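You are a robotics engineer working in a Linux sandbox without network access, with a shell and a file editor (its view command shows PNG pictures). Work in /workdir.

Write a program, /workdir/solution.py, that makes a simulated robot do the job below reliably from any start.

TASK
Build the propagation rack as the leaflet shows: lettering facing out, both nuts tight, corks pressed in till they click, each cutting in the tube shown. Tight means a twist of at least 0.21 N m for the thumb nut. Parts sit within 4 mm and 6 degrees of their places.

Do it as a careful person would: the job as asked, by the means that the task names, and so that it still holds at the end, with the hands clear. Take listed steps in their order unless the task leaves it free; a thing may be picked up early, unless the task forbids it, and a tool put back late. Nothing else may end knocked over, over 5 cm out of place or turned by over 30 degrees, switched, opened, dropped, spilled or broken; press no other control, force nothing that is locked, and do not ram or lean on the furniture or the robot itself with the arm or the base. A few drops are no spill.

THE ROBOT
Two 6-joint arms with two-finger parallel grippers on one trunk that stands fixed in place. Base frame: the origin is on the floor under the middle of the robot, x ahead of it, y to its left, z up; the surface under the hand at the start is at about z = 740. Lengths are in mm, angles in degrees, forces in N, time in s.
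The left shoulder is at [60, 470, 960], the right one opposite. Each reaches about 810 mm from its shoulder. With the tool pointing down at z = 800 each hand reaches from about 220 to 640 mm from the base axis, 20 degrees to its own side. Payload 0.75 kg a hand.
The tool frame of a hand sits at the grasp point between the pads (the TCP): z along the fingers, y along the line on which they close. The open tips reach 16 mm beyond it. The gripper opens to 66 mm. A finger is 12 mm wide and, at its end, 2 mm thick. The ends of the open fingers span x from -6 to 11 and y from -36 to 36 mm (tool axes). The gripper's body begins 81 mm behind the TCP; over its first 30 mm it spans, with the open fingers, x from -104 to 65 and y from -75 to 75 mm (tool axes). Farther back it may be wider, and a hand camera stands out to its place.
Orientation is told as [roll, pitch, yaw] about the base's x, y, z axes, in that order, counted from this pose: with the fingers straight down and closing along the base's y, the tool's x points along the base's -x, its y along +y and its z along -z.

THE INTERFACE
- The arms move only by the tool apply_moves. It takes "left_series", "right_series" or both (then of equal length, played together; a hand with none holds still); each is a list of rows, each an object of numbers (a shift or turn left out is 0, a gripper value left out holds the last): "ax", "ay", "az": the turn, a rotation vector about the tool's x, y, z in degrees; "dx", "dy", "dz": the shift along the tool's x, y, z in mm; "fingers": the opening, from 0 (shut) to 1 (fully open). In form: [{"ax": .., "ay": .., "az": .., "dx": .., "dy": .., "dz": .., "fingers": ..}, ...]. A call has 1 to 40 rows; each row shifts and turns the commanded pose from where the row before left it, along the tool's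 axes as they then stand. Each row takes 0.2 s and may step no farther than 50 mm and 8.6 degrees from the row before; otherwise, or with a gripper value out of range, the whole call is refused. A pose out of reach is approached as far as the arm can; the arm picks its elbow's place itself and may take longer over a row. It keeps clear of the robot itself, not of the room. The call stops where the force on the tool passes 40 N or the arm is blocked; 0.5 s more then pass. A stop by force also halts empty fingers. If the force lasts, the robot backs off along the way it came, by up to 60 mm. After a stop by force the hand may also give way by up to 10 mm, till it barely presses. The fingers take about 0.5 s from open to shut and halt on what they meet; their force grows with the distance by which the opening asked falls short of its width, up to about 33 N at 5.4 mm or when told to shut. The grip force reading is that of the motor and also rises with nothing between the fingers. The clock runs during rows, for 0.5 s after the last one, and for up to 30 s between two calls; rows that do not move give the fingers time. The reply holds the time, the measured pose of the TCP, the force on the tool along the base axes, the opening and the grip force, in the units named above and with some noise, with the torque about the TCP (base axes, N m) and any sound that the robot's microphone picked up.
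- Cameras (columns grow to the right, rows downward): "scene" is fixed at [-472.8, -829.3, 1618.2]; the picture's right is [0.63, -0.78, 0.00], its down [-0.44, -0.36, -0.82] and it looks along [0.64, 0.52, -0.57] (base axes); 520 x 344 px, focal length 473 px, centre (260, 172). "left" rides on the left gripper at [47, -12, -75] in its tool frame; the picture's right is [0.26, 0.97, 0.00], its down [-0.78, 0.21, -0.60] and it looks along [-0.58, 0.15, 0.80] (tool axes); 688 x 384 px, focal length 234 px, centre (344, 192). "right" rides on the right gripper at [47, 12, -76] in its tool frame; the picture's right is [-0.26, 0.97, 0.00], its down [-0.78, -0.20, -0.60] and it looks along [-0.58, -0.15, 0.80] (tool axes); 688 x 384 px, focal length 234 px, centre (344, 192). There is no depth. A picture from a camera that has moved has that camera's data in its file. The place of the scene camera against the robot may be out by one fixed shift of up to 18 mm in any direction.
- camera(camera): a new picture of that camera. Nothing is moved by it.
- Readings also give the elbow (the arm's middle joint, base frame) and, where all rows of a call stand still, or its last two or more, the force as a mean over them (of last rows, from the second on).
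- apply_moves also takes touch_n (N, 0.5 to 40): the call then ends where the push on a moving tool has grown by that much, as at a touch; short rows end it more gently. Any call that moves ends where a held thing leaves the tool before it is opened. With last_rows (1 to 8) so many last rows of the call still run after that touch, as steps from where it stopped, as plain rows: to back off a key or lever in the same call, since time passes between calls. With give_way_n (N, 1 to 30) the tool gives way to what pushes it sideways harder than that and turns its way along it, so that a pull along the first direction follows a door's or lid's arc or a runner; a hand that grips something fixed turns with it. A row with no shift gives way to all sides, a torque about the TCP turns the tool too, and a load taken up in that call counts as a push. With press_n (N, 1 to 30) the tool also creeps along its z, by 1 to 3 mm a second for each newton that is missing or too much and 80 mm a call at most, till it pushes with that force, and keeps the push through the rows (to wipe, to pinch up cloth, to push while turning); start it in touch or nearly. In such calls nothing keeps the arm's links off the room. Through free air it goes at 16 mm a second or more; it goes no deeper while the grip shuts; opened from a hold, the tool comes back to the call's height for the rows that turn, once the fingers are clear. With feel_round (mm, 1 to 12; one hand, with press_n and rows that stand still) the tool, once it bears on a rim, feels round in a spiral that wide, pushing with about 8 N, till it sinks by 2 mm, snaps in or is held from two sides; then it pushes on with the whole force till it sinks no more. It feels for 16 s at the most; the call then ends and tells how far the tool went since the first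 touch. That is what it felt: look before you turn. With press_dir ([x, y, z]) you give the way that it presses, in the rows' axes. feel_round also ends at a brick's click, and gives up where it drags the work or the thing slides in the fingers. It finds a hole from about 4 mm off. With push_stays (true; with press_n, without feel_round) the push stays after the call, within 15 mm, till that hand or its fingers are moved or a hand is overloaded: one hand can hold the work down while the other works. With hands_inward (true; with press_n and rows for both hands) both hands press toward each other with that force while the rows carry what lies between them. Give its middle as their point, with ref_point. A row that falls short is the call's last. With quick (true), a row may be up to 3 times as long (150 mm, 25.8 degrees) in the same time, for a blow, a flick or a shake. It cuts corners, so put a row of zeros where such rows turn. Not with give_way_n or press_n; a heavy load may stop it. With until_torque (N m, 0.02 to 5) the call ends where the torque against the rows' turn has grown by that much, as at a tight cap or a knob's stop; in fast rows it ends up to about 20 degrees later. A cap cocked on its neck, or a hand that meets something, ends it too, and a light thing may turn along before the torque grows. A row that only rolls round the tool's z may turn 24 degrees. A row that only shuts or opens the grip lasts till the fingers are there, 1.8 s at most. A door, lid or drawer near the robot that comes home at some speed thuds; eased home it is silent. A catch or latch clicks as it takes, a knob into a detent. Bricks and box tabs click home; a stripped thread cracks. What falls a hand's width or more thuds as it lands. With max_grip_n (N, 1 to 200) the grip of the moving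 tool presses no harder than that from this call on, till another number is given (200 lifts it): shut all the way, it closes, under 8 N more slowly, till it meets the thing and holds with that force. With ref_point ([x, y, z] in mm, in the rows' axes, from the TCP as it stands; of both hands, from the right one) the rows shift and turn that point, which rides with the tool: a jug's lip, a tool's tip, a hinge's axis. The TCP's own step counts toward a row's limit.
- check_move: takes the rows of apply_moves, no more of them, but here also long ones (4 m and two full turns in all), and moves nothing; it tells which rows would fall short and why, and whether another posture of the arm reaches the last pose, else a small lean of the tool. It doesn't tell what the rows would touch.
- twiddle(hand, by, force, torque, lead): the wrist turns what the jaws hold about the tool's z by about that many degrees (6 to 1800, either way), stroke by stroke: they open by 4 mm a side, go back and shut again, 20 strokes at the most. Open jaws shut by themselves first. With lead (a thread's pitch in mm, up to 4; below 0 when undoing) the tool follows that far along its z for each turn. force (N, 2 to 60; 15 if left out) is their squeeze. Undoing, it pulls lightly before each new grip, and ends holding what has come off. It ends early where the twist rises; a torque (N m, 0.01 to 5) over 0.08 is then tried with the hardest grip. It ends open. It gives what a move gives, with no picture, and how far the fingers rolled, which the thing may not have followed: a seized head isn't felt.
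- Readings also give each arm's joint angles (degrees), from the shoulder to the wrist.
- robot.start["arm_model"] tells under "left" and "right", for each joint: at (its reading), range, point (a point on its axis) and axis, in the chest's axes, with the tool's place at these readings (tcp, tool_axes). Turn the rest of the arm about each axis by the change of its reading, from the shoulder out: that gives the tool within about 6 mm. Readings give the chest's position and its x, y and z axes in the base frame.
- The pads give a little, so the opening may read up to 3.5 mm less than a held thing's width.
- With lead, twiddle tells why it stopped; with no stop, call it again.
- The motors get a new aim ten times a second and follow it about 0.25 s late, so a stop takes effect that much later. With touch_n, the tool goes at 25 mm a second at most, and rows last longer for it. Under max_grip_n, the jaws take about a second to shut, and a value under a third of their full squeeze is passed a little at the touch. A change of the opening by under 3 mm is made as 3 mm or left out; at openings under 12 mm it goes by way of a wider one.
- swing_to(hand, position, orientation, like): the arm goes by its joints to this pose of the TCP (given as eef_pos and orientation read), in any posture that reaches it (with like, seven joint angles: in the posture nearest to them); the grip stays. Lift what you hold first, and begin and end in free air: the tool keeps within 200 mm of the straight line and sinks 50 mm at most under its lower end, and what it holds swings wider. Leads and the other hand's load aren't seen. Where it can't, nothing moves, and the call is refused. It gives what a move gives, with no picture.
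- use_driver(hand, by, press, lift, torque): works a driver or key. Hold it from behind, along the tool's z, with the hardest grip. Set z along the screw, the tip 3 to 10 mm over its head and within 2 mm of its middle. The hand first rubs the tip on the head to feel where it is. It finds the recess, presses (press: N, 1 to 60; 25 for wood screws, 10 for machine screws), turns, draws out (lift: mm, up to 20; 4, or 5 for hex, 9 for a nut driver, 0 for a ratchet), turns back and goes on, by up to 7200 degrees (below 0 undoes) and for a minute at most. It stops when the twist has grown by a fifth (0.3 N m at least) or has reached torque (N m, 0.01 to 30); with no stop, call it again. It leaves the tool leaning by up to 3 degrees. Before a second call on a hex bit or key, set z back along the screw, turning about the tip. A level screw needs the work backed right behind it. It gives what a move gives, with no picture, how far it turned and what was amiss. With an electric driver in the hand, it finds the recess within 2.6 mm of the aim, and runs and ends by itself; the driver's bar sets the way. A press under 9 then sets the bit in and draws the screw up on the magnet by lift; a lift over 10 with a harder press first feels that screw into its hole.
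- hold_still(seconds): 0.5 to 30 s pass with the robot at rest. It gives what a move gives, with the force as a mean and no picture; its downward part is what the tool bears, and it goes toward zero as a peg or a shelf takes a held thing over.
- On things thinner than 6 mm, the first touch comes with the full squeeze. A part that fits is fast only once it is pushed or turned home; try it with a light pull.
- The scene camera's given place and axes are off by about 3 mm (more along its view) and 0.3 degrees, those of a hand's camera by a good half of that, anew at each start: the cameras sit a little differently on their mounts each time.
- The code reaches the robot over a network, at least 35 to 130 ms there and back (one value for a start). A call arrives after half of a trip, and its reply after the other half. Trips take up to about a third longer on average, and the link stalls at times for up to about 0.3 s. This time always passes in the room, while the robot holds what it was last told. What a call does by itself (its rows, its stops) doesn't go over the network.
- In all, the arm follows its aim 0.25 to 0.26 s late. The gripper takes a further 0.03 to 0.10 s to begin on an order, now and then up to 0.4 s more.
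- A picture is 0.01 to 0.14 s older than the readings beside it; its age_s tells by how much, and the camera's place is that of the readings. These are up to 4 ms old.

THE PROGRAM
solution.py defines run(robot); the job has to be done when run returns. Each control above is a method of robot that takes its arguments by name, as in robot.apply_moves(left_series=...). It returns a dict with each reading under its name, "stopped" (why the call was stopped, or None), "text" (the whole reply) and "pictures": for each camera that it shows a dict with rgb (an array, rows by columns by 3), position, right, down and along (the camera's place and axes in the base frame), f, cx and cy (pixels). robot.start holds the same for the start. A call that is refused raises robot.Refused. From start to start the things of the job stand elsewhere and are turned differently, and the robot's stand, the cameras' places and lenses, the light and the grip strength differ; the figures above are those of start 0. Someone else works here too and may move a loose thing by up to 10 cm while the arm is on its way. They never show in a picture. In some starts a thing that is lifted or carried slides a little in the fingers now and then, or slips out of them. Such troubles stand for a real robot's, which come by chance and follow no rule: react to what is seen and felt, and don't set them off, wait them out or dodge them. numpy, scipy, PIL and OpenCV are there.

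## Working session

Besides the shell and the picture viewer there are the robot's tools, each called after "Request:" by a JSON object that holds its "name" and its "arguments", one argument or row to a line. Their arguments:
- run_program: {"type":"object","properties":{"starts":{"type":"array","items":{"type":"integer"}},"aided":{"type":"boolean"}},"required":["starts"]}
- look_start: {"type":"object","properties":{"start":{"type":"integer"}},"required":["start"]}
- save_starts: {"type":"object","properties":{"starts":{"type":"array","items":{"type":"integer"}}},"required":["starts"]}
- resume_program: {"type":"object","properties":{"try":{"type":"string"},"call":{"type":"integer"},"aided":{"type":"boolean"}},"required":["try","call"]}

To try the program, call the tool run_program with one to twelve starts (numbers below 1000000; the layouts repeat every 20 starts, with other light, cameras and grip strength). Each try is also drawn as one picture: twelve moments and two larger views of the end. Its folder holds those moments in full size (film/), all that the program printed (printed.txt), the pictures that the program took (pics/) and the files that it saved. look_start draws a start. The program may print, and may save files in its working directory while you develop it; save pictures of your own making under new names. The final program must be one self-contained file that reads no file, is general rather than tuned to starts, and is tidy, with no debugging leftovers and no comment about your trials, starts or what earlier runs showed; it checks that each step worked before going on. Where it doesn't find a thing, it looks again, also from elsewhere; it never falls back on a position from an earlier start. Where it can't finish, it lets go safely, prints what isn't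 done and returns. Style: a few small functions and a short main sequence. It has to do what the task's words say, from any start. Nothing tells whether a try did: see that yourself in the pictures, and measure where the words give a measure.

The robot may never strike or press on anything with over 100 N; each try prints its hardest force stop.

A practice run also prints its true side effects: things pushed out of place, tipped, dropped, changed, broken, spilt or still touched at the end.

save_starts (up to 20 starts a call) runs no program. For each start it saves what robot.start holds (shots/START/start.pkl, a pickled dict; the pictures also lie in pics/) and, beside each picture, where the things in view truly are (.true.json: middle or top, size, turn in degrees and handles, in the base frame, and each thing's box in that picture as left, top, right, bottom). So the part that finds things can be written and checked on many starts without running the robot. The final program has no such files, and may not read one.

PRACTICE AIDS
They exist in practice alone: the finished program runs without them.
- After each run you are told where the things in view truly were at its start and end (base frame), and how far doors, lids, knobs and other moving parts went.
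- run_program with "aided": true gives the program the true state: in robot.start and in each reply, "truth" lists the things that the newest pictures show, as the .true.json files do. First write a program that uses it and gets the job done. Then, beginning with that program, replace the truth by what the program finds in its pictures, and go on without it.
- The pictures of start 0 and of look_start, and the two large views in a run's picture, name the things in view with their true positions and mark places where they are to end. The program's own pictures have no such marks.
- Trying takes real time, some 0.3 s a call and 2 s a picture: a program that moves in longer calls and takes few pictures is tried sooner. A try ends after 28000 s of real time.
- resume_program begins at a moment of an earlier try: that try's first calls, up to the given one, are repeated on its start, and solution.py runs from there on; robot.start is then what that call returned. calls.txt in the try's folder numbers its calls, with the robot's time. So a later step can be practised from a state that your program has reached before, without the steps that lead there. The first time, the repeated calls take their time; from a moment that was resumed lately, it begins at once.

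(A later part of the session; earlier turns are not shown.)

```bash
cd /workdir; cat src/00_head.py src/20_arm.py src/45_world.py
```

```text
"""Builds the propagation rack with two arms and their hand cameras.

The arms are first calibrated from a round of pictures.  Every part has a small 3D model that is
fitted to the edges in the pictures: before it is picked, in the hand, and again where it ends.
Lengths are in mm, angles in degrees, and a pose is a 4x4 matrix in the robot's base frame.
"""
import itertools

import cv2
import numpy as np
from numpy.linalg import inv, norm
from scipy import ndimage
from scipy.optimize import linear_sum_assignment
from scipy.spatial import ConvexHull
from scipy.spatial.distance import cdist
from scipy.spatial.transform import Rotation

TABLE = 740.0
X, Y, Z = np.eye(3)
RANDOM = np.random.default_rng(0)


class Trouble(Exception):
    """A step did not work."""


# ---------------------------------------------------------------- poses

def shift(x=0.0, y=0.0, z=0.0):
    pose = np.eye(4)
    pose[:3, 3] = x, y, z
    return pose


def spin(axis, angle):
    """Turns about axis 0, 1 or 2, one for each angle given."""
    angle = np.radians(angle)
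    pose = np.tile(np.eye(4), np.shape(angle) + (1, 1))
    i, j = (axis + 1) % 3, (axis + 2) % 3
    pose[..., i, i] = pose[..., j, j] = np.cos(angle)
    pose[..., j, i], pose[..., i, j] = np.sin(angle), -np.sin(angle)
    return pose


def nudge(step):
    """The pose made of a shift (step[:3]) and a rotation vector (step[3:])."""
    pose = shift(*step[:3])
    pose[:3, :3] = cv2.Rodrigues(np.radians(np.asarray(step[3:], float)))[0]
    return pose


def step_between(a, b):
    """The shift and rotation vector, in the axes of a, that lead from a to b."""
    change = inv(a) @ b
    return np.r_[change[:3, 3], Rotation.from_matrix(change[:3, :3]).as_rotvec(degrees=True)]


def adjoint(pose):
    """The matrix that turns a small step in this frame into the same motion as seen from outside it."""
    turn = pose[:3, :3]
    return np.block([[turn, np.radians(np.cross(pose[:3, 3], turn.T)).T], [0 * turn, turn]])


def put(pose, points):
    """Points given in a frame, as seen from outside it."""
    return np.asarray(points, float) @ np.swapaxes(pose[..., :3, :3], -1, -2) + (
        pose[:3, 3] if pose.ndim == 2 else pose[..., None, :3, 3])


def unit(vectors):
    return vectors / np.maximum(norm(vectors, axis=-1, keepdims=True), 1e-9)


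def frame(origin, z_axis, x_hint=X):
    """The pose at origin with this z axis and its x axis as near to x_hint as can be."""
    z = unit(np.asarray(z_axis, float))
    y = unit(np.cross(z, np.asarray(x_hint) + [1e-4, 2e-4, 3e-4]))
    pose = shift(*origin)
    pose[:3, :3] = np.c_[np.cross(y, z), y, z]
    return pose


def tilt(pose):
    """How far the z axis leans from straight up."""
    return np.degrees(np.arccos(np.clip(pose[..., 2, 2], -1, 1)))


def heading(vector):
    return np.degrees(np.arctan2(vector[..., 1], vector[..., 0]))


def pointing(at, yaw=0.0, lean=0.0, roll=0.0):
    """A tool pose: the fingers point down and lean by `lean` toward the heading `yaw`."""
    return shift(*at) @ spin(2, yaw) @ spin(1, 180 - lean) @ spin(0, roll)


# ---------------------------------------------------------------- the arms

UPPER_ARM, FOREARM, HAND_LENGTH = np.array([59.55, 0, 300]), 300.0, 199.7
JOINT_LOW = np.array([-170, -95, 24, -168, 10, -170])     # the elbow and the wrist stay bent
JOINT_HIGH = np.array([170, 66, 165, 168, 122, 170])
UPPER_BALLS = np.vstack([balls((0, 0, 0, 70), (0, 0, 300, 42), 6), [[60, 0, 300, 42]]])
FORE_BALLS = balls((0, 0, 60, 34), (0, 0, 270, 38), 6)
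OPENING, CAMERA_PLACE = 66.0, (47.2, -12.5, -75.4)     # the left camera; the right one mirrors it


def link_poses(q):
    """Upper arm, forearm and tool, seen from the shoulder."""
    upper = spin(2, q[..., 0]) @ spin(1, q[..., 1])
    fore = upper @ shift(*UPPER_ARM) @ spin(1, q[..., 2])
    wrist = fore @ shift(z=FOREARM) @ spin(2, q[..., 3]) @ spin(1, q[..., 4])
    return upper, fore, wrist @ shift(z=HAND_LENGTH) @ spin(2, q[..., 5])


def joint_angles(tool):
    """The joints that give this tool pose, seen from the shoulder; NaN if it is too far."""
    wrist = tool[..., :3, 3] - HAND_LENGTH * tool[..., :3, 2]
    upper, crank = norm(UPPER_ARM), np.arctan2(UPPER_ARM[0], UPPER_ARM[2])
    cos = ((wrist ** 2).sum(-1) - upper ** 2 - FOREARM ** 2) / (2 * upper * FOREARM)
    bend = np.arccos(np.where(abs(cos) <= 1, cos, np.nan))
    shoulder = (np.arctan2(norm(wrist[..., :2], axis=-1), wrist[..., 2]) - crank
                - np.arctan2(FOREARM * np.sin(bend), upper + FOREARM * cos))
    waist, shoulder, elbow = heading(wrist), np.degrees(shoulder), np.degrees(bend + crank)
    rest = spin(1, -shoulder - elbow) @ spin(2, -waist) @ tool
    return np.stack([waist, shoulder, elbow, heading(rest[..., :3, 2]), tilt(rest),
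                     heading(rest[..., 2, :2] * [-1, 1])], -1)


def lead(q, way):
    """How far the joints' aims must lead, against gravity and friction, when they turn that way."""
    reach = norm(put(link_poses(q)[1], [0, 0, FOREARM])[:2]) / 600
    fore, roll, bend = np.radians([q[1] + q[2], q[3], q[4]])
    sag = [0, -1.39 * reach, -.71, .6 * np.sin(fore) * np.sin(bend) * np.sin(roll),
           -.31 * (np.cos(fore) * np.sin(bend) + np.sin(fore) * np.cos(bend) * np.cos(roll)), 0]
    return sag + np.tanh(way / 0.25) * [.31, .92 * reach, .47, .12, .12, .27]


class Arm:
    """One arm.  Joint angles are as read; poses are true ones, by the calibration in `errors`."""

    def __init__(self, robot, side):
        self.robot, self.side = robot, side
        self.shoulder = shift(*robot.start["chest position"]) @ shift(*robot.start["arm_model"][side]["point"][1])
        self.errors = np.zeros((3, 6))    # of the shoulder's pose, the joints and the camera's pose
        self.read(robot.start)
        self.aim, self.sure_of_aim = self.read_pose, False
        picture = robot.start["pictures"][side]
        self.mount = inv(self.read_pose) @ frame(picture["position"], picture["along"], picture["right"])
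        self.mount[:3, 3] = np.multiply(CAMERA_PLACE, [1, np.sign(self.shoulder[1, 3]), 1])
        self.other = self.held = None
        self.clicks = 0

    def read(self, reply):
        turn = Rotation.from_euler("xyz", reply[self.side + "_orientation"], degrees=True).as_rotvec(degrees=True)
        self.read_pose = nudge(np.r_[reply[self.side + "_eef_pos"], turn]) @ spin(1, 180)
        self.q = joint_angles(inv(self.shoulder) @ self.read_pose)
        self.width, self.force = reply[self.side + "_gripper_width"], np.array(reply[self.side + "_contact_force"])

    def order(self, control, **options):
        """Calls one of the robot's controls and keeps both arms' readings up to date."""
        reply = getattr(self.robot, control)(**options)
        self.read(reply)
        self.other.read(reply)
        self.clicks += any(sound in str(reply.get("heard")) for sound in ("snap", "click"))
        return reply

    def links(self, q):
        return [self.shoulder @ nudge(self.errors[0]) @ link for link in link_poses(q + self.errors[1])]

    def tool(self, q=None):
        return self.links(self.q if q is None else q)[2]

    def camera(self, q):
        return self.tool(q) @ self.mount @ nudge(self.errors[2])

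    def solve(self, tool, slack=0):
        """The joints for these tool poses; NaN where they are out of range."""
        q = joint_angles(inv(self.shoulder @ nudge(self.errors[0])) @ tool) - self.errors[1]
        return np.where(((q > JOINT_LOW - slack) & (q < JOINT_HIGH + slack)).all(-1, keepdims=True), q, np.nan)

    def reach(self, tool):
        q = self.solve(tool, 8)
        if np.isnan(q).any():
            raise Trouble("the %s arm cannot reach there" % self.side)
        return q

    def body(self, q, width=None, load=True):
        """The spheres that stand for the arm and what it holds."""
        upper, fore, tool = self.links(q)
        parts = [(upper, UPPER_BALLS), (fore, FORE_BALLS), (tool, hand_balls(self.width if width is None else width))]
        if self.held and load:
            parts.append((tool @ self.held.grip, self.held.shape.balls()))
        return np.concatenate([carried(pose, spheres) for pose, spheres in parts], -2)

    def rows_along(self, path):
        rows = []
        for goal in self.shoulder @ link_poses(np.array(path))[2]:
            rows.append(dict(zip(("dx", "dy", "dz", "ax", "ay", "az"), step_between(self.aim, goal).tolist())))
            self.aim = goal
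        return rows

    def ease_to(self, aim):
        start = joint_angles(inv(self.shoulder) @ self.aim)
        self.move(self.rows_along(np.linspace(start, aim, int(abs(aim - start).max() * 1.3) + 4)[1:]) + [{}])

    def send(self, rows, **options):
        """Plays the rows; gives the last reply."""
        for first in range(0, len(rows), 40):
            reply = self.order("apply_moves", **{self.side + "_series": rows[first:first + 40]}, **options)
            if reply["stopped"]:
                self.aim, self.sure_of_aim = self.read_pose, False
                break
        return reply

    def move(self, rows):
        reply = self.send(rows)
        if reply["stopped"]:
            raise Trouble("the %s arm was stopped: %s" % (self.side, reply["stopped"]))
        return reply

    def take_bearings(self):
        """Some calls move the aim by themselves; this sets it to where it is thought to be."""
        if not self.sure_of_aim:
            angles = Rotation.from_matrix((self.aim @ spin(1, 180))[:3, :3]).as_euler("xyz", degrees=True)
            self.order("swing_to", hand=self.side, position=self.aim[:3, 3].tolist(), orientation=angles.tolist())
            self.sure_of_aim = True

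    def travel(self, *goals, pace=1.0):
        """Goes straight by the joints from goal to goal, starting and ending gently."""
        self.take_bearings()
        rows = []
        for before, goal in zip((self.q,) + goals, goals):
            start = joint_angles(inv(self.shoulder) @ self.aim)
            for count in itertools.count(2):
                share = np.linspace(0, 1, count + 1)
                path = start + np.outer((share + (1 - np.cos(np.pi * share)) / 2) / 2, goal + lead(goal, goal - before) - start)
                poses = link_poses(path)[2]
                steps = inv(poses[:-1]) @ poses[1:]
                turns = Rotation.from_matrix(steps[:, :3, :3]).magnitude()
                if norm(steps[:, :3, 3], axis=1).max() < 48 * pace and np.degrees(turns.max()) < 8.3 * pace:
                    break
            rows += self.rows_along(path[1:]) + [{}]
        self.move(rows + [{}])

    def glide(self, goal, stride=6.0):
        """Moves the tool along a straight line."""
        self.take_bearings()
        step = step_between(self.tool(), goal)
        count = int(max(norm(step[:3]) / stride, norm(step[3:]) / 4)) + 1
        path = self.reach(np.array([self.tool() @ nudge(step * share) for share in np.linspace(0, 1, count + 1)[1:]]))
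        self.move(self.rows_along([q + lead(q, (q - before) * count) for before, q in zip([self.q, *path], path)]) + [{}])

    def open_to(self, width):
        self.send([{"fingers": min(width / OPENING, 1.0)}, {}])

    def shut(self, force):
        self.send([{"fingers": 0.0}, {}, {}], max_grip_n=force)


class Approach:
    """Brings a tool to its goal along a line, step by step.  The large joints never turn back, since
    their friction would throw the tool aside: the wrist brings a point of the tool back to the line."""

    def __init__(self, arm, goal, line, point=(0, 0, 0), breadth=15.0):
        self.arm, self.goal, self.line, self.point, self.breadth = arm, goal, line, point, breadth
        self.fix = np.zeros(6)      # a step about the wrist that makes up for what has been seen to go amiss

    def left(self):
        return (put(self.goal, self.point) - put(self.arm.tool(), self.point)) @ self.line

    def aim_for(self, tool, source):
        """The joints' aims that bring the tool to this pose, coming along the line from near the source."""
        wrist = shift(*put(tool, [0, 0, -HAND_LENGTH]))
        fix = wrist @ nudge(self.fix) @ inv(wrist)
        q = self.arm.reach(fix @ tool)
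        return q + lead(q, q - self.arm.reach(shift(*-12 * self.line) @ fix @ source))

    def step(self, left, gain=0.5, in_touch=False, wander=0.0):
        """Goes to this distance from the goal and learns from where the tool ends."""
        arm, line, tool = self.arm, self.line, shift(*-left * self.line) @ self.goal
        arm.ease_to(self.aim_for(tool, tool))
        miss = put(arm.tool(), self.point) - put(tool, self.point)
        twist = np.radians(tool[:3, :3] @ step_between(tool, arm.tool())[3:]) @ line
        across, lever = np.eye(3) - np.outer(line, line), tool[:3, :3] @ np.add(self.point, [0, 0, HAND_LENGTH])
        effect = np.vstack([across @ np.cross(np.eye(3), lever).T, self.breadth * line, 30 * across])
        wanted = np.r_[RANDOM.normal(0, wander, 4) - np.r_[across @ miss, self.breadth * twist], 0, 0, 0]
        turn = np.linalg.lstsq(effect, wanted, rcond=None)[0]
        sunk = (np.cross(turn, lever) + miss * (not in_touch)) @ line
        self.fix += gain * np.r_[-sunk * line, np.degrees(turn)]
        note("    stop", left, miss, np.degrees(twist))

    def push(self, force, until=lambda: False):
        """Leans on what the tool touches, harder and harder up to this force, and eases off again."""
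        arm, start = self.arm, self.left()
        touch = self.aim_for(*[shift(*-start * self.line) @ self.goal] * 2)
        for depth in np.arange(4, 2.5 * force, 3.5):
            self.step(start - depth, 0.6, True)
            note("   push", depth, arm.force, self.left())
            if until() or -arm.force @ self.line > force or norm(arm.force) > 36 or self.left() < start - 8:
                break
        arm.ease_to(touch)

    def through(self, *stops):
        for left in stops:
            self.step(left)
# ---------------------------------------------------------------- moving clear of things

class World:
    """The arms and all that is known of the things on the table."""

    def __init__(self, robot):
        self.robot = robot
        self.arms = left, right = Arm(robot, "left"), Arm(robot, "right")
        left.other, right.other = right, left
        self.things, self.rack = [Thing("platform", PLATFORM, shift())], []     # the rack: the base and all that is on it

    def add(self, name, shape, pose=None):
        self.things.append(Thing(name, shape, pose))
        return self.things[-1]

    def of(self, shape):
        return [thing for thing in self.things if thing.shape is shape]

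    def clicks(self):
        return sum(arm.clicks for arm in self.arms)

    def but(self, *left_out):
        """The things whose places are known, but for these."""
        return [thing for thing in self.things if thing not in left_out and thing.pose is not None]


def gaps(spheres, things):
    """The least gap from each set of spheres to the table and to those of the things that no hand holds."""
    centres, radii = spheres[..., :3].reshape(-1, 3), spheres[..., 3].ravel()
    gap = np.minimum(centres[:, 2] - TABLE - radii, 30)
    for thing in things:
        if not thing.arm:
            skin, local = thing.shape.skin, put(inv(thing.pose), centres)
            near = np.maximum(skin.min(0) - local, local - skin.max(0)).max(1) - radii < gap
            gap[near] = np.minimum(gap[near], distances(thing.shape.solids, local[near]).min(1) - radii[near])
    return gap.reshape(spheres.shape[:-1]).min(-1)


def room_for(arm, q, things):
    """How much room the arm and its load have in these postures; the other arm is given a wider berth."""
    body = arm.body(q)
    return np.minimum(gaps(body, things), ball_gaps(body, arm.other.body(arm.other.q)))


def strain(q):
    """Grows where an arm is stretched out or near a joint's end; infinite where it cannot go."""
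    near = np.minimum(q - JOINT_LOW, JOINT_HIGH - q) / [10, 8, 14, 15, 14, 15]
    return np.nan_to_num(np.exp(-near).sum(-1) + np.abs(q[..., 3]) / 300, nan=np.inf)


def route(arm, goal, things):
    """Postures that lead to the goal with room to spare; none if there is no way."""
    ends = np.array([arm.q, goal])
    tools, end_room = arm.tool(ends), room_for(arm, ends, things)

    def clear(a, b):
        path = np.linspace(a, b, int(abs(b - a) @ [.7, .7, .5, .25, .25, .15]) + 3)
        poses = arm.tool(path)
        if arm.held and arm.held.shape is TUBE and tilt(poses @ arm.held.grip).max() > 25:
            return False
        away = cdist(poses[:, :3, 3], tools[:, :3, 3])
        return (room_for(arm, path, things) > np.minimum((end_room - 1 + growth * away).min(1), margin)).all()

    def near(end):
        ways = RANDOM.normal([-20, 0, 100], [50, 50, 70], (30, 3)) * RANDOM.uniform(0.3, 1.3, (30, 1))
        vias = arm.solve(np.array([shift(*way) @ tools[end] @ shift(z=-RANDOM.uniform(0, 60)) for way in ways]))
        return [ends[end]] + [via for via in vias[np.isfinite(vias[:, 0])][:14] if clear(ends[end], via)]

    for margin, growth in ((24, .2), (14, .08), (6, 0), (6, 0)) if end_room[1] > 0 else ():
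        if clear(*ends):
            return [goal]
        paths = [np.array([ends[0], a, b, goal]) for a, b in itertools.product(near(0), near(1))]
        for path in sorted(paths, key=lambda path: norm(np.diff(path, axis=0), axis=1).sum())[:90]:
            if clear(path[1], path[2]):
                return [q for before, q in zip(path, path[1:]) if (q != before).any()]
    return []


def go(world, arm, tool, may_ask=True):
    """Moves an arm round all things; it may ask the other arm to make room."""
    goal = arm.reach(tool)
    if abs(goal - arm.q).max() > 1.5:
        way = route(arm, goal, world.but())
        if not way and not arm.other.held and may_ask:
            park(world, arm.other, False)
            way = route(arm, goal, world.but())
        if not way:
            raise Trouble("the %s arm finds no clear way" % arm.side)
        arm.travel(*way, pace=0.6 if arm.held else 0.9)
    arm.take_bearings()


def park(world, arm, may_ask=True):
    go(world, arm, pointing((280, np.sign(arm.shoulder[1, 3]) * 430, 1070)), may_ask)


def view(world, arm, points, eyes=(), avoid=None, distance=185, flattest=100):
    """Takes a picture of these points, if it can, from another direction than from these eyes."""
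    middle, count = points.mean(0), 4000
    tools = (shift(*middle) @ spin(2, RANDOM.uniform(0, 360, count)) @ spin(1, 180 - RANDOM.uniform(0, flattest, count))
             @ spin(2, RANDOM.uniform(0, 360, count)))
    far = RANDOM.choice([.9, 1, 1.1, 1.2, 1.35, 1.5, 1.8, 2.3], count) * distance
    tools[:, :3, 3] -= np.einsum("nij,nj->ni", tools[:, :3, :3], arm.mount[:3, 3] + np.outer(far, [-.33, 0, .94]))
    q, places = arm.solve(tools), (tools @ arm.mount)[:, :3, 3]
    cost = strain(q) + norm(np.nan_to_num(q - arm.q), axis=1) / 300 + far / distance
    for eye in eyes:
        cost += 2.5 * np.maximum(unit(places - middle) @ unit(eye - middle) - 0.3, 0) ** 2
    blockers = placed(hand_solids(arm.other.width), arm.other.tool()) + [
        solid for thing in world.but() if not thing.arm and thing.shape is not TUBE
        and distances(thing.shape.solids, put(inv(thing.pose), points)).min() > 1 for solid in placed(thing.shape.solids, thing.pose)]
    best = np.argsort(cost)[:min(250, np.isfinite(cost).sum())]
    if len(best):
        room = room_for(arm, q[best], world.but() + [Thing("far side", FAR_SIDE, shift())])
        best = best[(room > 24) & (avoid is None or ball_gaps(arm.body(q[best]), avoid) > 15)]
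    for i in sorted(best[:40], key=lambda i: cost[i] + 4 * hidden(blockers, places[i], points).mean())[:4]:
        way = route(arm, q[i], world.but())
        if way:
            arm.travel(*way, pace=0.9)
            return [Shot(arm)]
    return []
```

```bash
cd /workdir; cat src/10_solids.py src/15_shapes.py src/30_calib.py
```

```text
# ---------------------------------------------------------------- solids

def corners(*ranges):
    return np.array(list(itertools.product(*ranges)), float)


def ring(radius, z, count=12, x=0.0, y=0.0):
    angle = np.arange(count) * 2 * np.pi / count
    return np.c_[x + radius * np.cos(angle), y + radius * np.sin(angle), np.full(count, z)]


def hull(points):
    """A convex solid as its face planes (outward normal, offset)."""
    return np.unique(ConvexHull(points).equations.round(4), axis=0)


def plane_heights(solids, points):
    planes = np.vstack(solids)
    return points @ planes[:, :3].T + planes[:, 3], np.cumsum([0] + [len(s) for s in solids[:-1]])


def distances(solids, points):
    """From each point to each solid; too small near corners, negative inside."""
    heights, firsts = plane_heights(solids, points)
    return np.maximum.reduceat(heights, firsts, -1)


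def hidden(solids, eye, points, grow=0.0):
    """Which points lie behind or in one of the solids, grown by so much."""
    heights, firsts = plane_heights(solids, np.vstack([eye, points]))
    near, far = heights[0] - grow, heights[1:] - grow
    cut = near / np.where(abs(near - far) < 1e-9, 1e-9, near - far)
    enter = np.where(near > 0, np.where(far > 0, 2, cut), 0)
    leave = np.where((near <= 0) & (far > 0), cut, 1)
    return (np.maximum.reduceat(enter, firsts, 1) < np.minimum.reduceat(leave, firsts, 1)).any(1)


def placed(solids, pose):
    back = inv(pose)
    return [planes @ back for planes in solids]


def balls(start, end, count):
    """A row of spheres (x, y, z, radius)."""
    return np.linspace(start, end, count)


def carried(poses, spheres):
    centres = put(poses, spheres[:, :3])
    return np.concatenate([centres, np.broadcast_to(spheres[:, 3:], centres.shape[:-1] + (1,))], -1)


def ball_gaps(some, others):
    """The least gap from each set of spheres to the other spheres."""
    apart = cdist(some[..., :3].reshape(-1, 3), others[:, :3]) - others[:, 3]
    return (apart.min(1).reshape(some.shape[:-1]) - some[..., 3]).min(-1)


# One finger, with y counted from its pad; then the rest of the hand; both in tool axes.
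FINGER_SOLIDS = [
    hull(np.vstack([corners((-3, 7), (0, 2), (17,)), corners((19,), (6, 21), (-40,)),
                    corners((-31,), (9, 24), (-55,)), corners((20,), (8, 24), (-60,))])),
    hull(np.vstack([ring(9, y, 8, 19.5, -51.5) for y in (7, 25)])[:, [0, 2, 1]]),
    hull(corners((-24, 21), (9, 24), (-81, -58)))]
HAND_SOLIDS = [hull(corners((-22, 22), (-75, 75), (-106, -83))), hull(corners((-25, 30), (-24, 24), (-200, -106))),
               hull(corners((-112, -62), (-22, 22), (-136, -96)))]
FINGER_BALLS = np.vstack([
    [[-1.5, 1, 15.5, 1.5], [2, 1, 15.5, 1.5], [5.5, 1, 15.5, 1.5]],
    *[np.c_[x, y, z, r] for z, y, r, low, high in [
        ([11.5] * 3, [2.2] * 3, [2.2] * 3, -3, 6), ([6] * 3, [3.2] * 3, [3] * 3, -4.5, 6.5),
        ([-1] * 3, [4.5] * 3, [4] * 3, -6, 7), ([-10] * 3, [6.5] * 3, [5] * 3, -9, 8),
        ([-21] * 3, [9] * 3, [6.5] * 3, -12, 9), ([-35] * 3, [12] * 3, [8] * 3, -16, 11),
        ([-52] * 3, [16] * 3, [11] * 3, -21, 18)] for x in [np.linspace(low, high, 3)]],
    balls((-12, 17, -71, 14), (10, 17, -71, 14), 2)])
HAND_BALLS = np.vstack([
    balls((-10, -62, -95, 16), (-10, 62, -95, 16), 7), balls((10, -62, -95, 16), (10, 62, -95, 16), 7),
    np.c_[corners((-96,), (-11, 11), (-110,)), [15] * 2], np.c_[corners((-76,), (-11, 11), (-122,)), [15] * 2],
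    [[-102, 0, -122, 18], [-48, 0, -130, 18], [51, -12, -79, 15], [51, 12, -79, 15]],
    balls((0, 0, -130, 33), (0, 0, -205, 38), 3)])


def hand_solids(width):
    finger = placed(FINGER_SOLIDS, shift(y=width / 2))
    return finger + [planes * [1, -1, 1, 1] for planes in finger] + HAND_SOLIDS


def hand_balls(width):
    finger = FINGER_BALLS + [0, width / 2, 0, 0]
    return np.vstack([finger, finger * [1, -1, 1, 1], HAND_BALLS])


# ---------------------------------------------------------------- models of the things

class Shape:
    """A rigid model: convex solids, and points along its edges to be looked for in pictures."""

    def __init__(self):
        self.solids, self.rods = [], []
        self.edges = np.zeros((0, 4, 3))    # point, step to the next one, normals of its faces (one at a hole)
        self.tones = np.zeros(0, int)
        self.skin = np.zeros((0, 3))

    def edge(self, points, steps, normals, others, tone):
        self.edges = np.vstack([self.edges, np.stack(np.broadcast_arrays(points, steps, normals, others), 1)])
        self.tones = np.r_[self.tones, [tone] * len(points)]

    def line(self, start, end, normal, other, tone):
        count = int(np.sqrt(norm(end - start)) * 1.4 + 0.31)
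        step = (end - start) / count
        self.edge(start + np.outer(np.arange(count) + 0.5, step), step, normal, other, tone)

    def block(self, xs, ys, zs, tone):
        self.solids.append(hull(corners(xs, ys, zs)))
        self.skin = np.vstack([self.skin, corners(*[np.linspace(*r, int((r[1] - r[0]) / 12) + 2) for r in (xs, ys, zs)])])
        limits, axes = np.array([xs, ys, zs], float), np.eye(3)
        for axis, a, b in itertools.product(range(3), (0, 1), (0, 1)):
            i, j = (axis + 1) % 3, (axis + 2) % 3
            ends = limits[i, a] * axes[i] + limits[j, b] * axes[j] + np.outer(limits[axis], axes[axis])
            self.line(*ends, (2 * a - 1) * axes[i], (2 * b - 1) * axes[j], tone)
        return self

    def circle(self, radius, z, x, y, face, side, tone):
        count = int(radius * 0.8 + 10.13)
        out = ring(1, 0, count)
        self.edge(ring(radius, z, count, x, y), np.cross(Z, out) * radius * 2 * np.pi / count,
                  face * Z, out * side, tone)

    def rod(self, start, end, radius, tone):
        """The two sides of something round, which shift with the viewpoint."""
        self.rods.append((frame(start, np.subtract(end, start)), norm(np.subtract(end, start)), radius, tone))
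        return self

    def drum(self, radius, zs, tone):
        self.solids.append(hull(np.vstack([ring(radius, z) for z in zs])))
        self.skin = np.vstack([self.skin] + [ring(radius, z, 8) for z in np.linspace(*zs, int((zs[1] - zs[0]) / 8) + 2)])
        self.rod(zs[0] * Z, zs[1] * Z, radius, tone)
        for z, face in zip(zs, (-1, 1)):
            self.circle(radius, z, 0, 0, face, 1, tone)
        return self

    def lump(self, points):
        """A solid without edges to look for."""
        self.solids.append(hull(points))
        self.skin = np.vstack([self.skin, points])
        return self

    def bores(self, radius, z, xs=(0,), y=0, face=1):
        for x in xs:
            self.circle(radius, z, x, y, face, 0, self.tones[0])
        return self

    def recess(self, length, width, z, xs=(0,), y=0):
        for x in xs:
            rim = corners((x - length / 2, x + length / 2), (y - width / 2, y + width / 2), (z,))[[0, 2, 3, 1, 0]]
            for start, end in zip(rim, rim[1:]):
                self.line(start, end, Z, 0 * Z, self.tones[0])
        return self

    def balls(self):
        return np.c_[self.skin, np.zeros(len(self.skin))]

    def outline(self, eye):
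        """The edges that face the eye: points, steps, the way out (0 if there is none), tones."""
        points, steps, first, second = np.swapaxes(self.edges, 0, 1)
        sight = unit(eye - points)
        facing = np.stack([(first * sight).sum(1), (second * sight).sum(1)])
        shown = facing.max(0) > 0.08
        out = np.where(second.any(1)[:, None], (first + second) * (facing.min(0) < 0)[:, None], np.cross(Z, steps))
        parts = [(points[shown], steps[shown], out[shown], self.tones[shown])]
        for pose, length, radius, tone in self.rods:
            count, aside = int(np.sqrt(length) * 1.4 + 0.31), put(inv(pose), eye)[:2]
            for side in (-1, 1) if norm(aside) > 1.2 * radius else ():
                out = (pose @ spin(2, heading(aside) + side * np.degrees(np.arccos(radius / norm(aside)))))[:3, 0]
                step = np.tile(pose[:3, 2] * length / count, (count, 1))
                parts.append((pose[:3, 3] + radius * out + step.cumsum(0) - step / 2, step,
                              np.tile(out, (count, 1)), np.full(count, tone)))
        return [np.concatenate(column) for column in zip(*parts)]


GREY, PINE, WALNUT, BRASS, CORK, STEM, BLACK, GLASS, SHADE, GREEN, PINK, WHITE, PURPLE = range(13)
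SOCKETS, STUDS, SLOTS = (-90, -30, 30, 90), (-145, 145), (-84, -28, 28, 84)

# The base's origin is in its top face, with x along it and y toward its back; the trays stand alike.
BASE = (Shape().block((-170, 170), (-50, 50), (-25.5, 0), GREY).bores(13.2, 0, SOCKETS, 12)
        .recess(16.7, 28.6, 0, STUDS, 12).recess(81.4, 6, 0, y=-36))
RAIL = Shape().block((-164.8, 164.8), (-21.9, 21.9), (0.9, 11.9), WALNUT).bores(13.6, 12, SOCKETS).bores(3.85, 12, STUDS)
PLATE = Shape().block((-39.7, 39.7), (-2.4, 2.4), (0, 42), BLACK)
UPRIGHT = (Shape().block((-7.9, 7.9), (-21.7, 21.7), (0, 60), WALNUT).block((-7.8, 7.8), (-13.7, 13.7), (-15, 0), WALNUT)
           .drum(2.85, (60, 81.8), BRASS))
NUT = Shape().drum(14.8, (7, 16), BRASS).drum(7.5, (0, 7), BRASS).bores(2.9, 16).bores(2.9, 0, face=-1)
STOPPER = (Shape().drum(15, (0, 12), CORK).drum(11, (-7.5, 0), CORK).bores(7.5, 12).bores(4.5, -10, face=-1)
           .lump(np.vstack([ring(9, -7.5, 6), ring(8, -10.2, 6)])))
TUBE = Shape().drum(12.4, (0, 110), GLASS)
CUTTING = (Shape().drum(3.2, (2, 167), STEM).drum(3.7, (134, 141), BRASS)
           .rod((0, 5, 141.5), (0, 18, 149.5), 1.6, STEM).rod((0, 18, 149.5), (0, 30, 159.5), 1.5, STEM)
           .lump(np.vstack([corners((-2, 2), (3, 6), (140,)), corners((-2, 2), (28, 32), (160,)), [(0, 16, 152)]]))
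           .lump(np.array([(0, 28, 158), (-15, 34, 169), (15, 34, 169), (-22, 45, 179), (22, 45, 179), (0, 48, 186),
                           (-14, 62, 189), (14, 62, 189), (0, 52, 178), (0, 76, 196)])))
STALK = np.linspace((0, 9, 143.3), (0, 28, 157.3), 6)     # of the leaf, which stands off toward y
LEAF = np.array([(0, 36, 172), (-9, 42, 180), (9, 42, 180), (0, 48, 184), (-8, 55, 189), (8, 55, 189), (0, 62, 191)])
PARTS_TRAY = (Shape().block((-110, 110), (-110, 110), (0, 8.7), PINE).block((-100, 100), (55, 105), (8.7, 24.7), PINE)
              .block((-50, 50), (-90, -70), (8.7, 21.7), PINE))
PLANT_TRAY = (Shape().block((-115, 115), (-100, 100), (0, 8.3), PINE).block((-110, 110), (-80, -40), (8.3, 43.3), PINE)
              .block((-110, 110), (8, 32), (8.3, 63.3), PINE).bores(13.5, 43.3, SLOTS, -60).bores(4.5, 63.3, SLOTS, 20))
LEAFLET = Shape().lump(corners((-225, 225), (0, 330), (-4, 1)))     # x along its foot, z out of its face
PLATFORM = Shape().lump(corners((-260, 186), (-620, 620), (600, 838)))
FAR_SIDE = Shape().lump(corners((660, 1100), (-900, 900), (600, 840)))     # of the table, where other things may lie
# ---------------------------------------------------------------- pictures and calibration

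def ramp(value, none, full):
    return np.clip((value - none) / (full - none), 0, 1)


# How well a colour suits each material, from its redness, yellowness and lightness (all logarithms).
TONES = {
    GREY: lambda r, y, l: ramp(abs(r) + abs(y), .2, .1) * ramp(l, -.9, -.5),
    PINE: lambda r, y, l: ramp(r + y, .06, .14) * ramp(r - .45 * y, .1, .06) * ramp(r, 0, .03) * ramp(y, 1.1, .8),
    WALNUT: lambda r, y, l: ramp(r - .3 * y, .1, .16) * ramp(l, -.25, -.45) * ramp(y, .03, .12) * ramp(y, 1.3, 1),
    BRASS: lambda r, y, l: ramp(y - 2 * r, .1, .45) * ramp(r, .05, .13),
    CORK: lambda r, y, l: ramp(r - .22 * y + .11 * l, .06, .1) * ramp(y - .6 * r, -.02, .03) * ramp(l - r, -1.4, -1.1),
    STEM: lambda r, y, l: ramp(r - .07 * y, 0, -.07) * ramp(y, .15, .35),
    BLACK: lambda r, y, l: ramp(l, -.55, -.85) * ramp(abs(r) + abs(y), .8, .5),
    GLASS: lambda r, y, l: ramp(r, .15, .05) * ramp(l, -1.4, -.9),
    SHADE: lambda r, y, l: ramp(l, -.25, -.5) * ramp(abs(r) + abs(y), .3, .15),
    GREEN: lambda r, y, l: ramp(r - .3 * y, -.02, -.08) * ramp(y, .8, .6) * ramp(y, 0, .06) * ramp(l, -.3, -.6),
    PINK: lambda r, y, l: ramp(r, .08, .16) * ramp(y - .5 * r, .04, -.02) * ramp(y, -.2, -.1) * ramp(l, -.75, -.45),
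    WHITE: lambda r, y, l: ramp(abs(r) + abs(y), .25, .12) * ramp(l, -.7, -.4),
    PURPLE: lambda r, y, l: ramp(r - .5 * y, .05, .14) * ramp(r, 0, .06) * ramp(y, .3, .15) * ramp(l + 2 * y, -.3, -.55)}


class Shot:
    """A picture from a hand's camera, with the state of both arms when it was taken."""

    def __init__(self, arm):
        arm.order("hold_still", seconds=0.5)
        picture = arm.robot.camera(camera=arm.side)["pictures"][arm.side]
        self.arm, self.rgb = arm, np.asarray(picture["rgb"], np.uint8)
        self.f, self.centre = picture["f"], np.array([picture["cx"], picture["cy"]]) - 0.5
        self.size, self.maps = np.array(self.rgb.shape[1::-1]), {}
        self.q, self.hands = arm.q, {hand: (hand.q, hand.width) for hand in (arm, arm.other)}
        self.locate()
        grid = np.stack(np.meshgrid(np.arange(4, self.size[0], 8), np.arange(4, self.size[1], 8)), -1) - 0.5
        far = put(self.pose, 600 * self.rays(grid.reshape(-1, 2)))
        self.covered = hidden(self.blockers, self.eye, far, 1.0).reshape(grid.shape[:2]).astype(np.float32)
        self.white = np.percentile(self.rgb[::4, ::4][self.free()[::4, ::4]].mean(1), 85)

    @property
    def eye(self):
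        return self.pose[:3, 3]

    def level(self, tone, colours):
        red, green, blue = np.moveaxis(np.log(colours / self.arm.cast + np.float32(8)), -1, 0)
        return TONES[tone](red - green, green - blue, (red + green + blue) / 3 - float(np.log(self.white + 8)))

    def layers(self, tone):
        """Two maps in bytes: where this tone is seen, and where anything is."""
        if tone not in self.maps:
            self.maps[tone] = np.uint8(255 * self.free() * self.level(tone, cv2.blur(self.rgb, (2, 2))))
        return np.dstack([self.maps[tone], np.uint8(255) * self.free()])

    def locate(self):
        self.pose = self.arm.camera(self.q)
        self.blockers = [solid for arm, (q, width) in self.hands.items()
                         for solid in placed(hand_solids(width), arm.tool(q))]

    def pixels(self, points):
        seen = (points - self.eye) @ self.pose[:3, :3]
        return seen[..., :2] / np.maximum(seen[..., 2:], 1e-3) * self.f + self.centre

    def colours(self, points):
        columns, rows = self.pixels(points).round().astype(int).clip(0, self.size - 1).T
        return self.rgb[rows, columns]

    def inside(self, pixels, margin=3):
        return ((pixels > margin) & (pixels < self.size - 1 - margin)).all(-1)

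    def rays(self, pixels):
        """Directions in the camera's own axes."""
        return unit(np.concatenate([(pixels - self.centre) / self.f, np.ones_like(pixels[..., :1])], -1))

    def free(self):
        """The mask of all that no hand covers."""
        return cv2.resize(self.covered, tuple(self.size)) < 0.2


def balance_white(arm, shots):
    """Most bright things in the room are grey; their colour is this camera's cast."""
    colours = np.vstack([shot.rgb[shot.free()][::23] for shot in shots if shot.arm is arm]) + 1.0
    colours = colours[colours.mean(1) > np.percentile(colours.mean(1), 35)]
    arm.cast = np.median(colours / colours.mean(1)[:, None], 0).astype(np.float32)


def improve(residuals, values, spread, scale):
    """One robust Gauss-Newton step for values that are known to be about 0 +- spread."""
    errors = residuals(values)
    slopes = np.zeros((len(errors), len(values)))
    for i in np.flatnonzero(spread):
        slopes[:, i] = (residuals(values + 1e-3 * spread[i] * (np.arange(len(values)) == i)) - errors) * 1e3
    weighted = slopes.T / (1 + (errors / scale) ** 2) ** 2 / scale ** 2
    normal = weighted @ slopes + np.eye(len(values))
    pull = weighted @ errors + values / np.where(spread > 0, spread, 1)
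    return values - spread * np.linalg.solve(normal, pull)


def matched_rays(shots):
    """Features that two pictures share: the numbers of both pictures and the ray in each."""
    sift, found = cv2.SIFT_create(900, contrastThreshold=0.012), []
    for shot in shots:
        keys, looks = sift.detectAndCompute(cv2.cvtColor(shot.rgb, cv2.COLOR_RGB2GRAY), shot.free().astype(np.uint8))
        found.append((shot.rays(np.array([key.pt for key in keys]) - 0.25), np.sqrt(looks / looks.sum(1)[:, None])))
    pairs, rays = [], []
    for (i, (rays_i, looks_i)), (j, (rays_j, looks_j)) in itertools.combinations(enumerate(found), 2):
        unlike = 1 - looks_i @ looks_j.T
        best, two = unlike.argmin(1), np.partition(unlike, 1, axis=1)
        good = (unlike.argmin(0)[best] == np.arange(len(best))) & (two[:, 0] < 0.6 * two[:, 1])
        pairs += [(i, j)] * good.sum()
        rays.append(np.stack([rays_i[good], rays_j[best[good]]], 1))
    return np.array(pairs), np.vstack(rays)


def calibrate(arms, shots):
    """Finds the errors of both arms that make the rays to each shared feature meet; gives those features' places."""
    pairs, rays = matched_rays(shots)
    spread = np.tile([1, 1, .5, .1, .1, .1, 1, 1, 1, 2.5, 2.5, 2.5, 1, 1, 2.5, .15, .15, .15], 2)

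    def sight_lines(values):
        cameras = np.zeros((len(shots), 4, 4))
        for arm, errors in zip(arms, values.reshape(2, 3, 6)):
            arm.errors = errors
            own = [shot.arm is arm for shot in shots]
            cameras[own] = arm.camera(np.array([shot.q for shot in shots])[own])
        ends = cameras[pairs]
        both = np.einsum("nkij,nkj->nki", ends[..., :3, :3], rays)
        return both[:, 0], both[:, 1], unit(ends[:, 1, :3, 3] - ends[:, 0, :3, 3]), ends[..., :3, 3]

    def misses(values):
        a, b, line, _ = sight_lines(values)
        skew = (np.cross(a, b) * line).sum(1)
        return np.degrees(skew / np.sqrt(2.01 - (a * line).sum(1) ** 2 - (b * line).sum(1) ** 2))

    values = np.zeros(36)
    for scale in (6, 4, 3, 2, 1.3, .8, .5, .3, .2, .15, .15):
        a, b, line, _ = sight_lines(values)
        meet = np.degrees(np.arccos((b * line).sum(1)) - np.arccos((a * line).sum(1))) > -2 * scale
        keep = meet & (abs(misses(values)) < 5 * scale + 0.5) & ((a * b).sum(1) > 0.2)
        pairs, rays = pairs[keep], rays[keep]
        values = improve(misses, values, spread, scale)
    a, b, _, eyes = sight_lines(values)
    for shot in shots:
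        shot.locate()
    across = np.cross(a, b)
    depth = (np.cross(eyes[:, 1] - eyes[:, 0], b) * across).sum(1) / (across ** 2).sum(1)
    return (eyes[:, 0] + a * depth[:, None])[(abs(misses(values)) < 0.15) & (norm(across, axis=1) > 0.15)]
```

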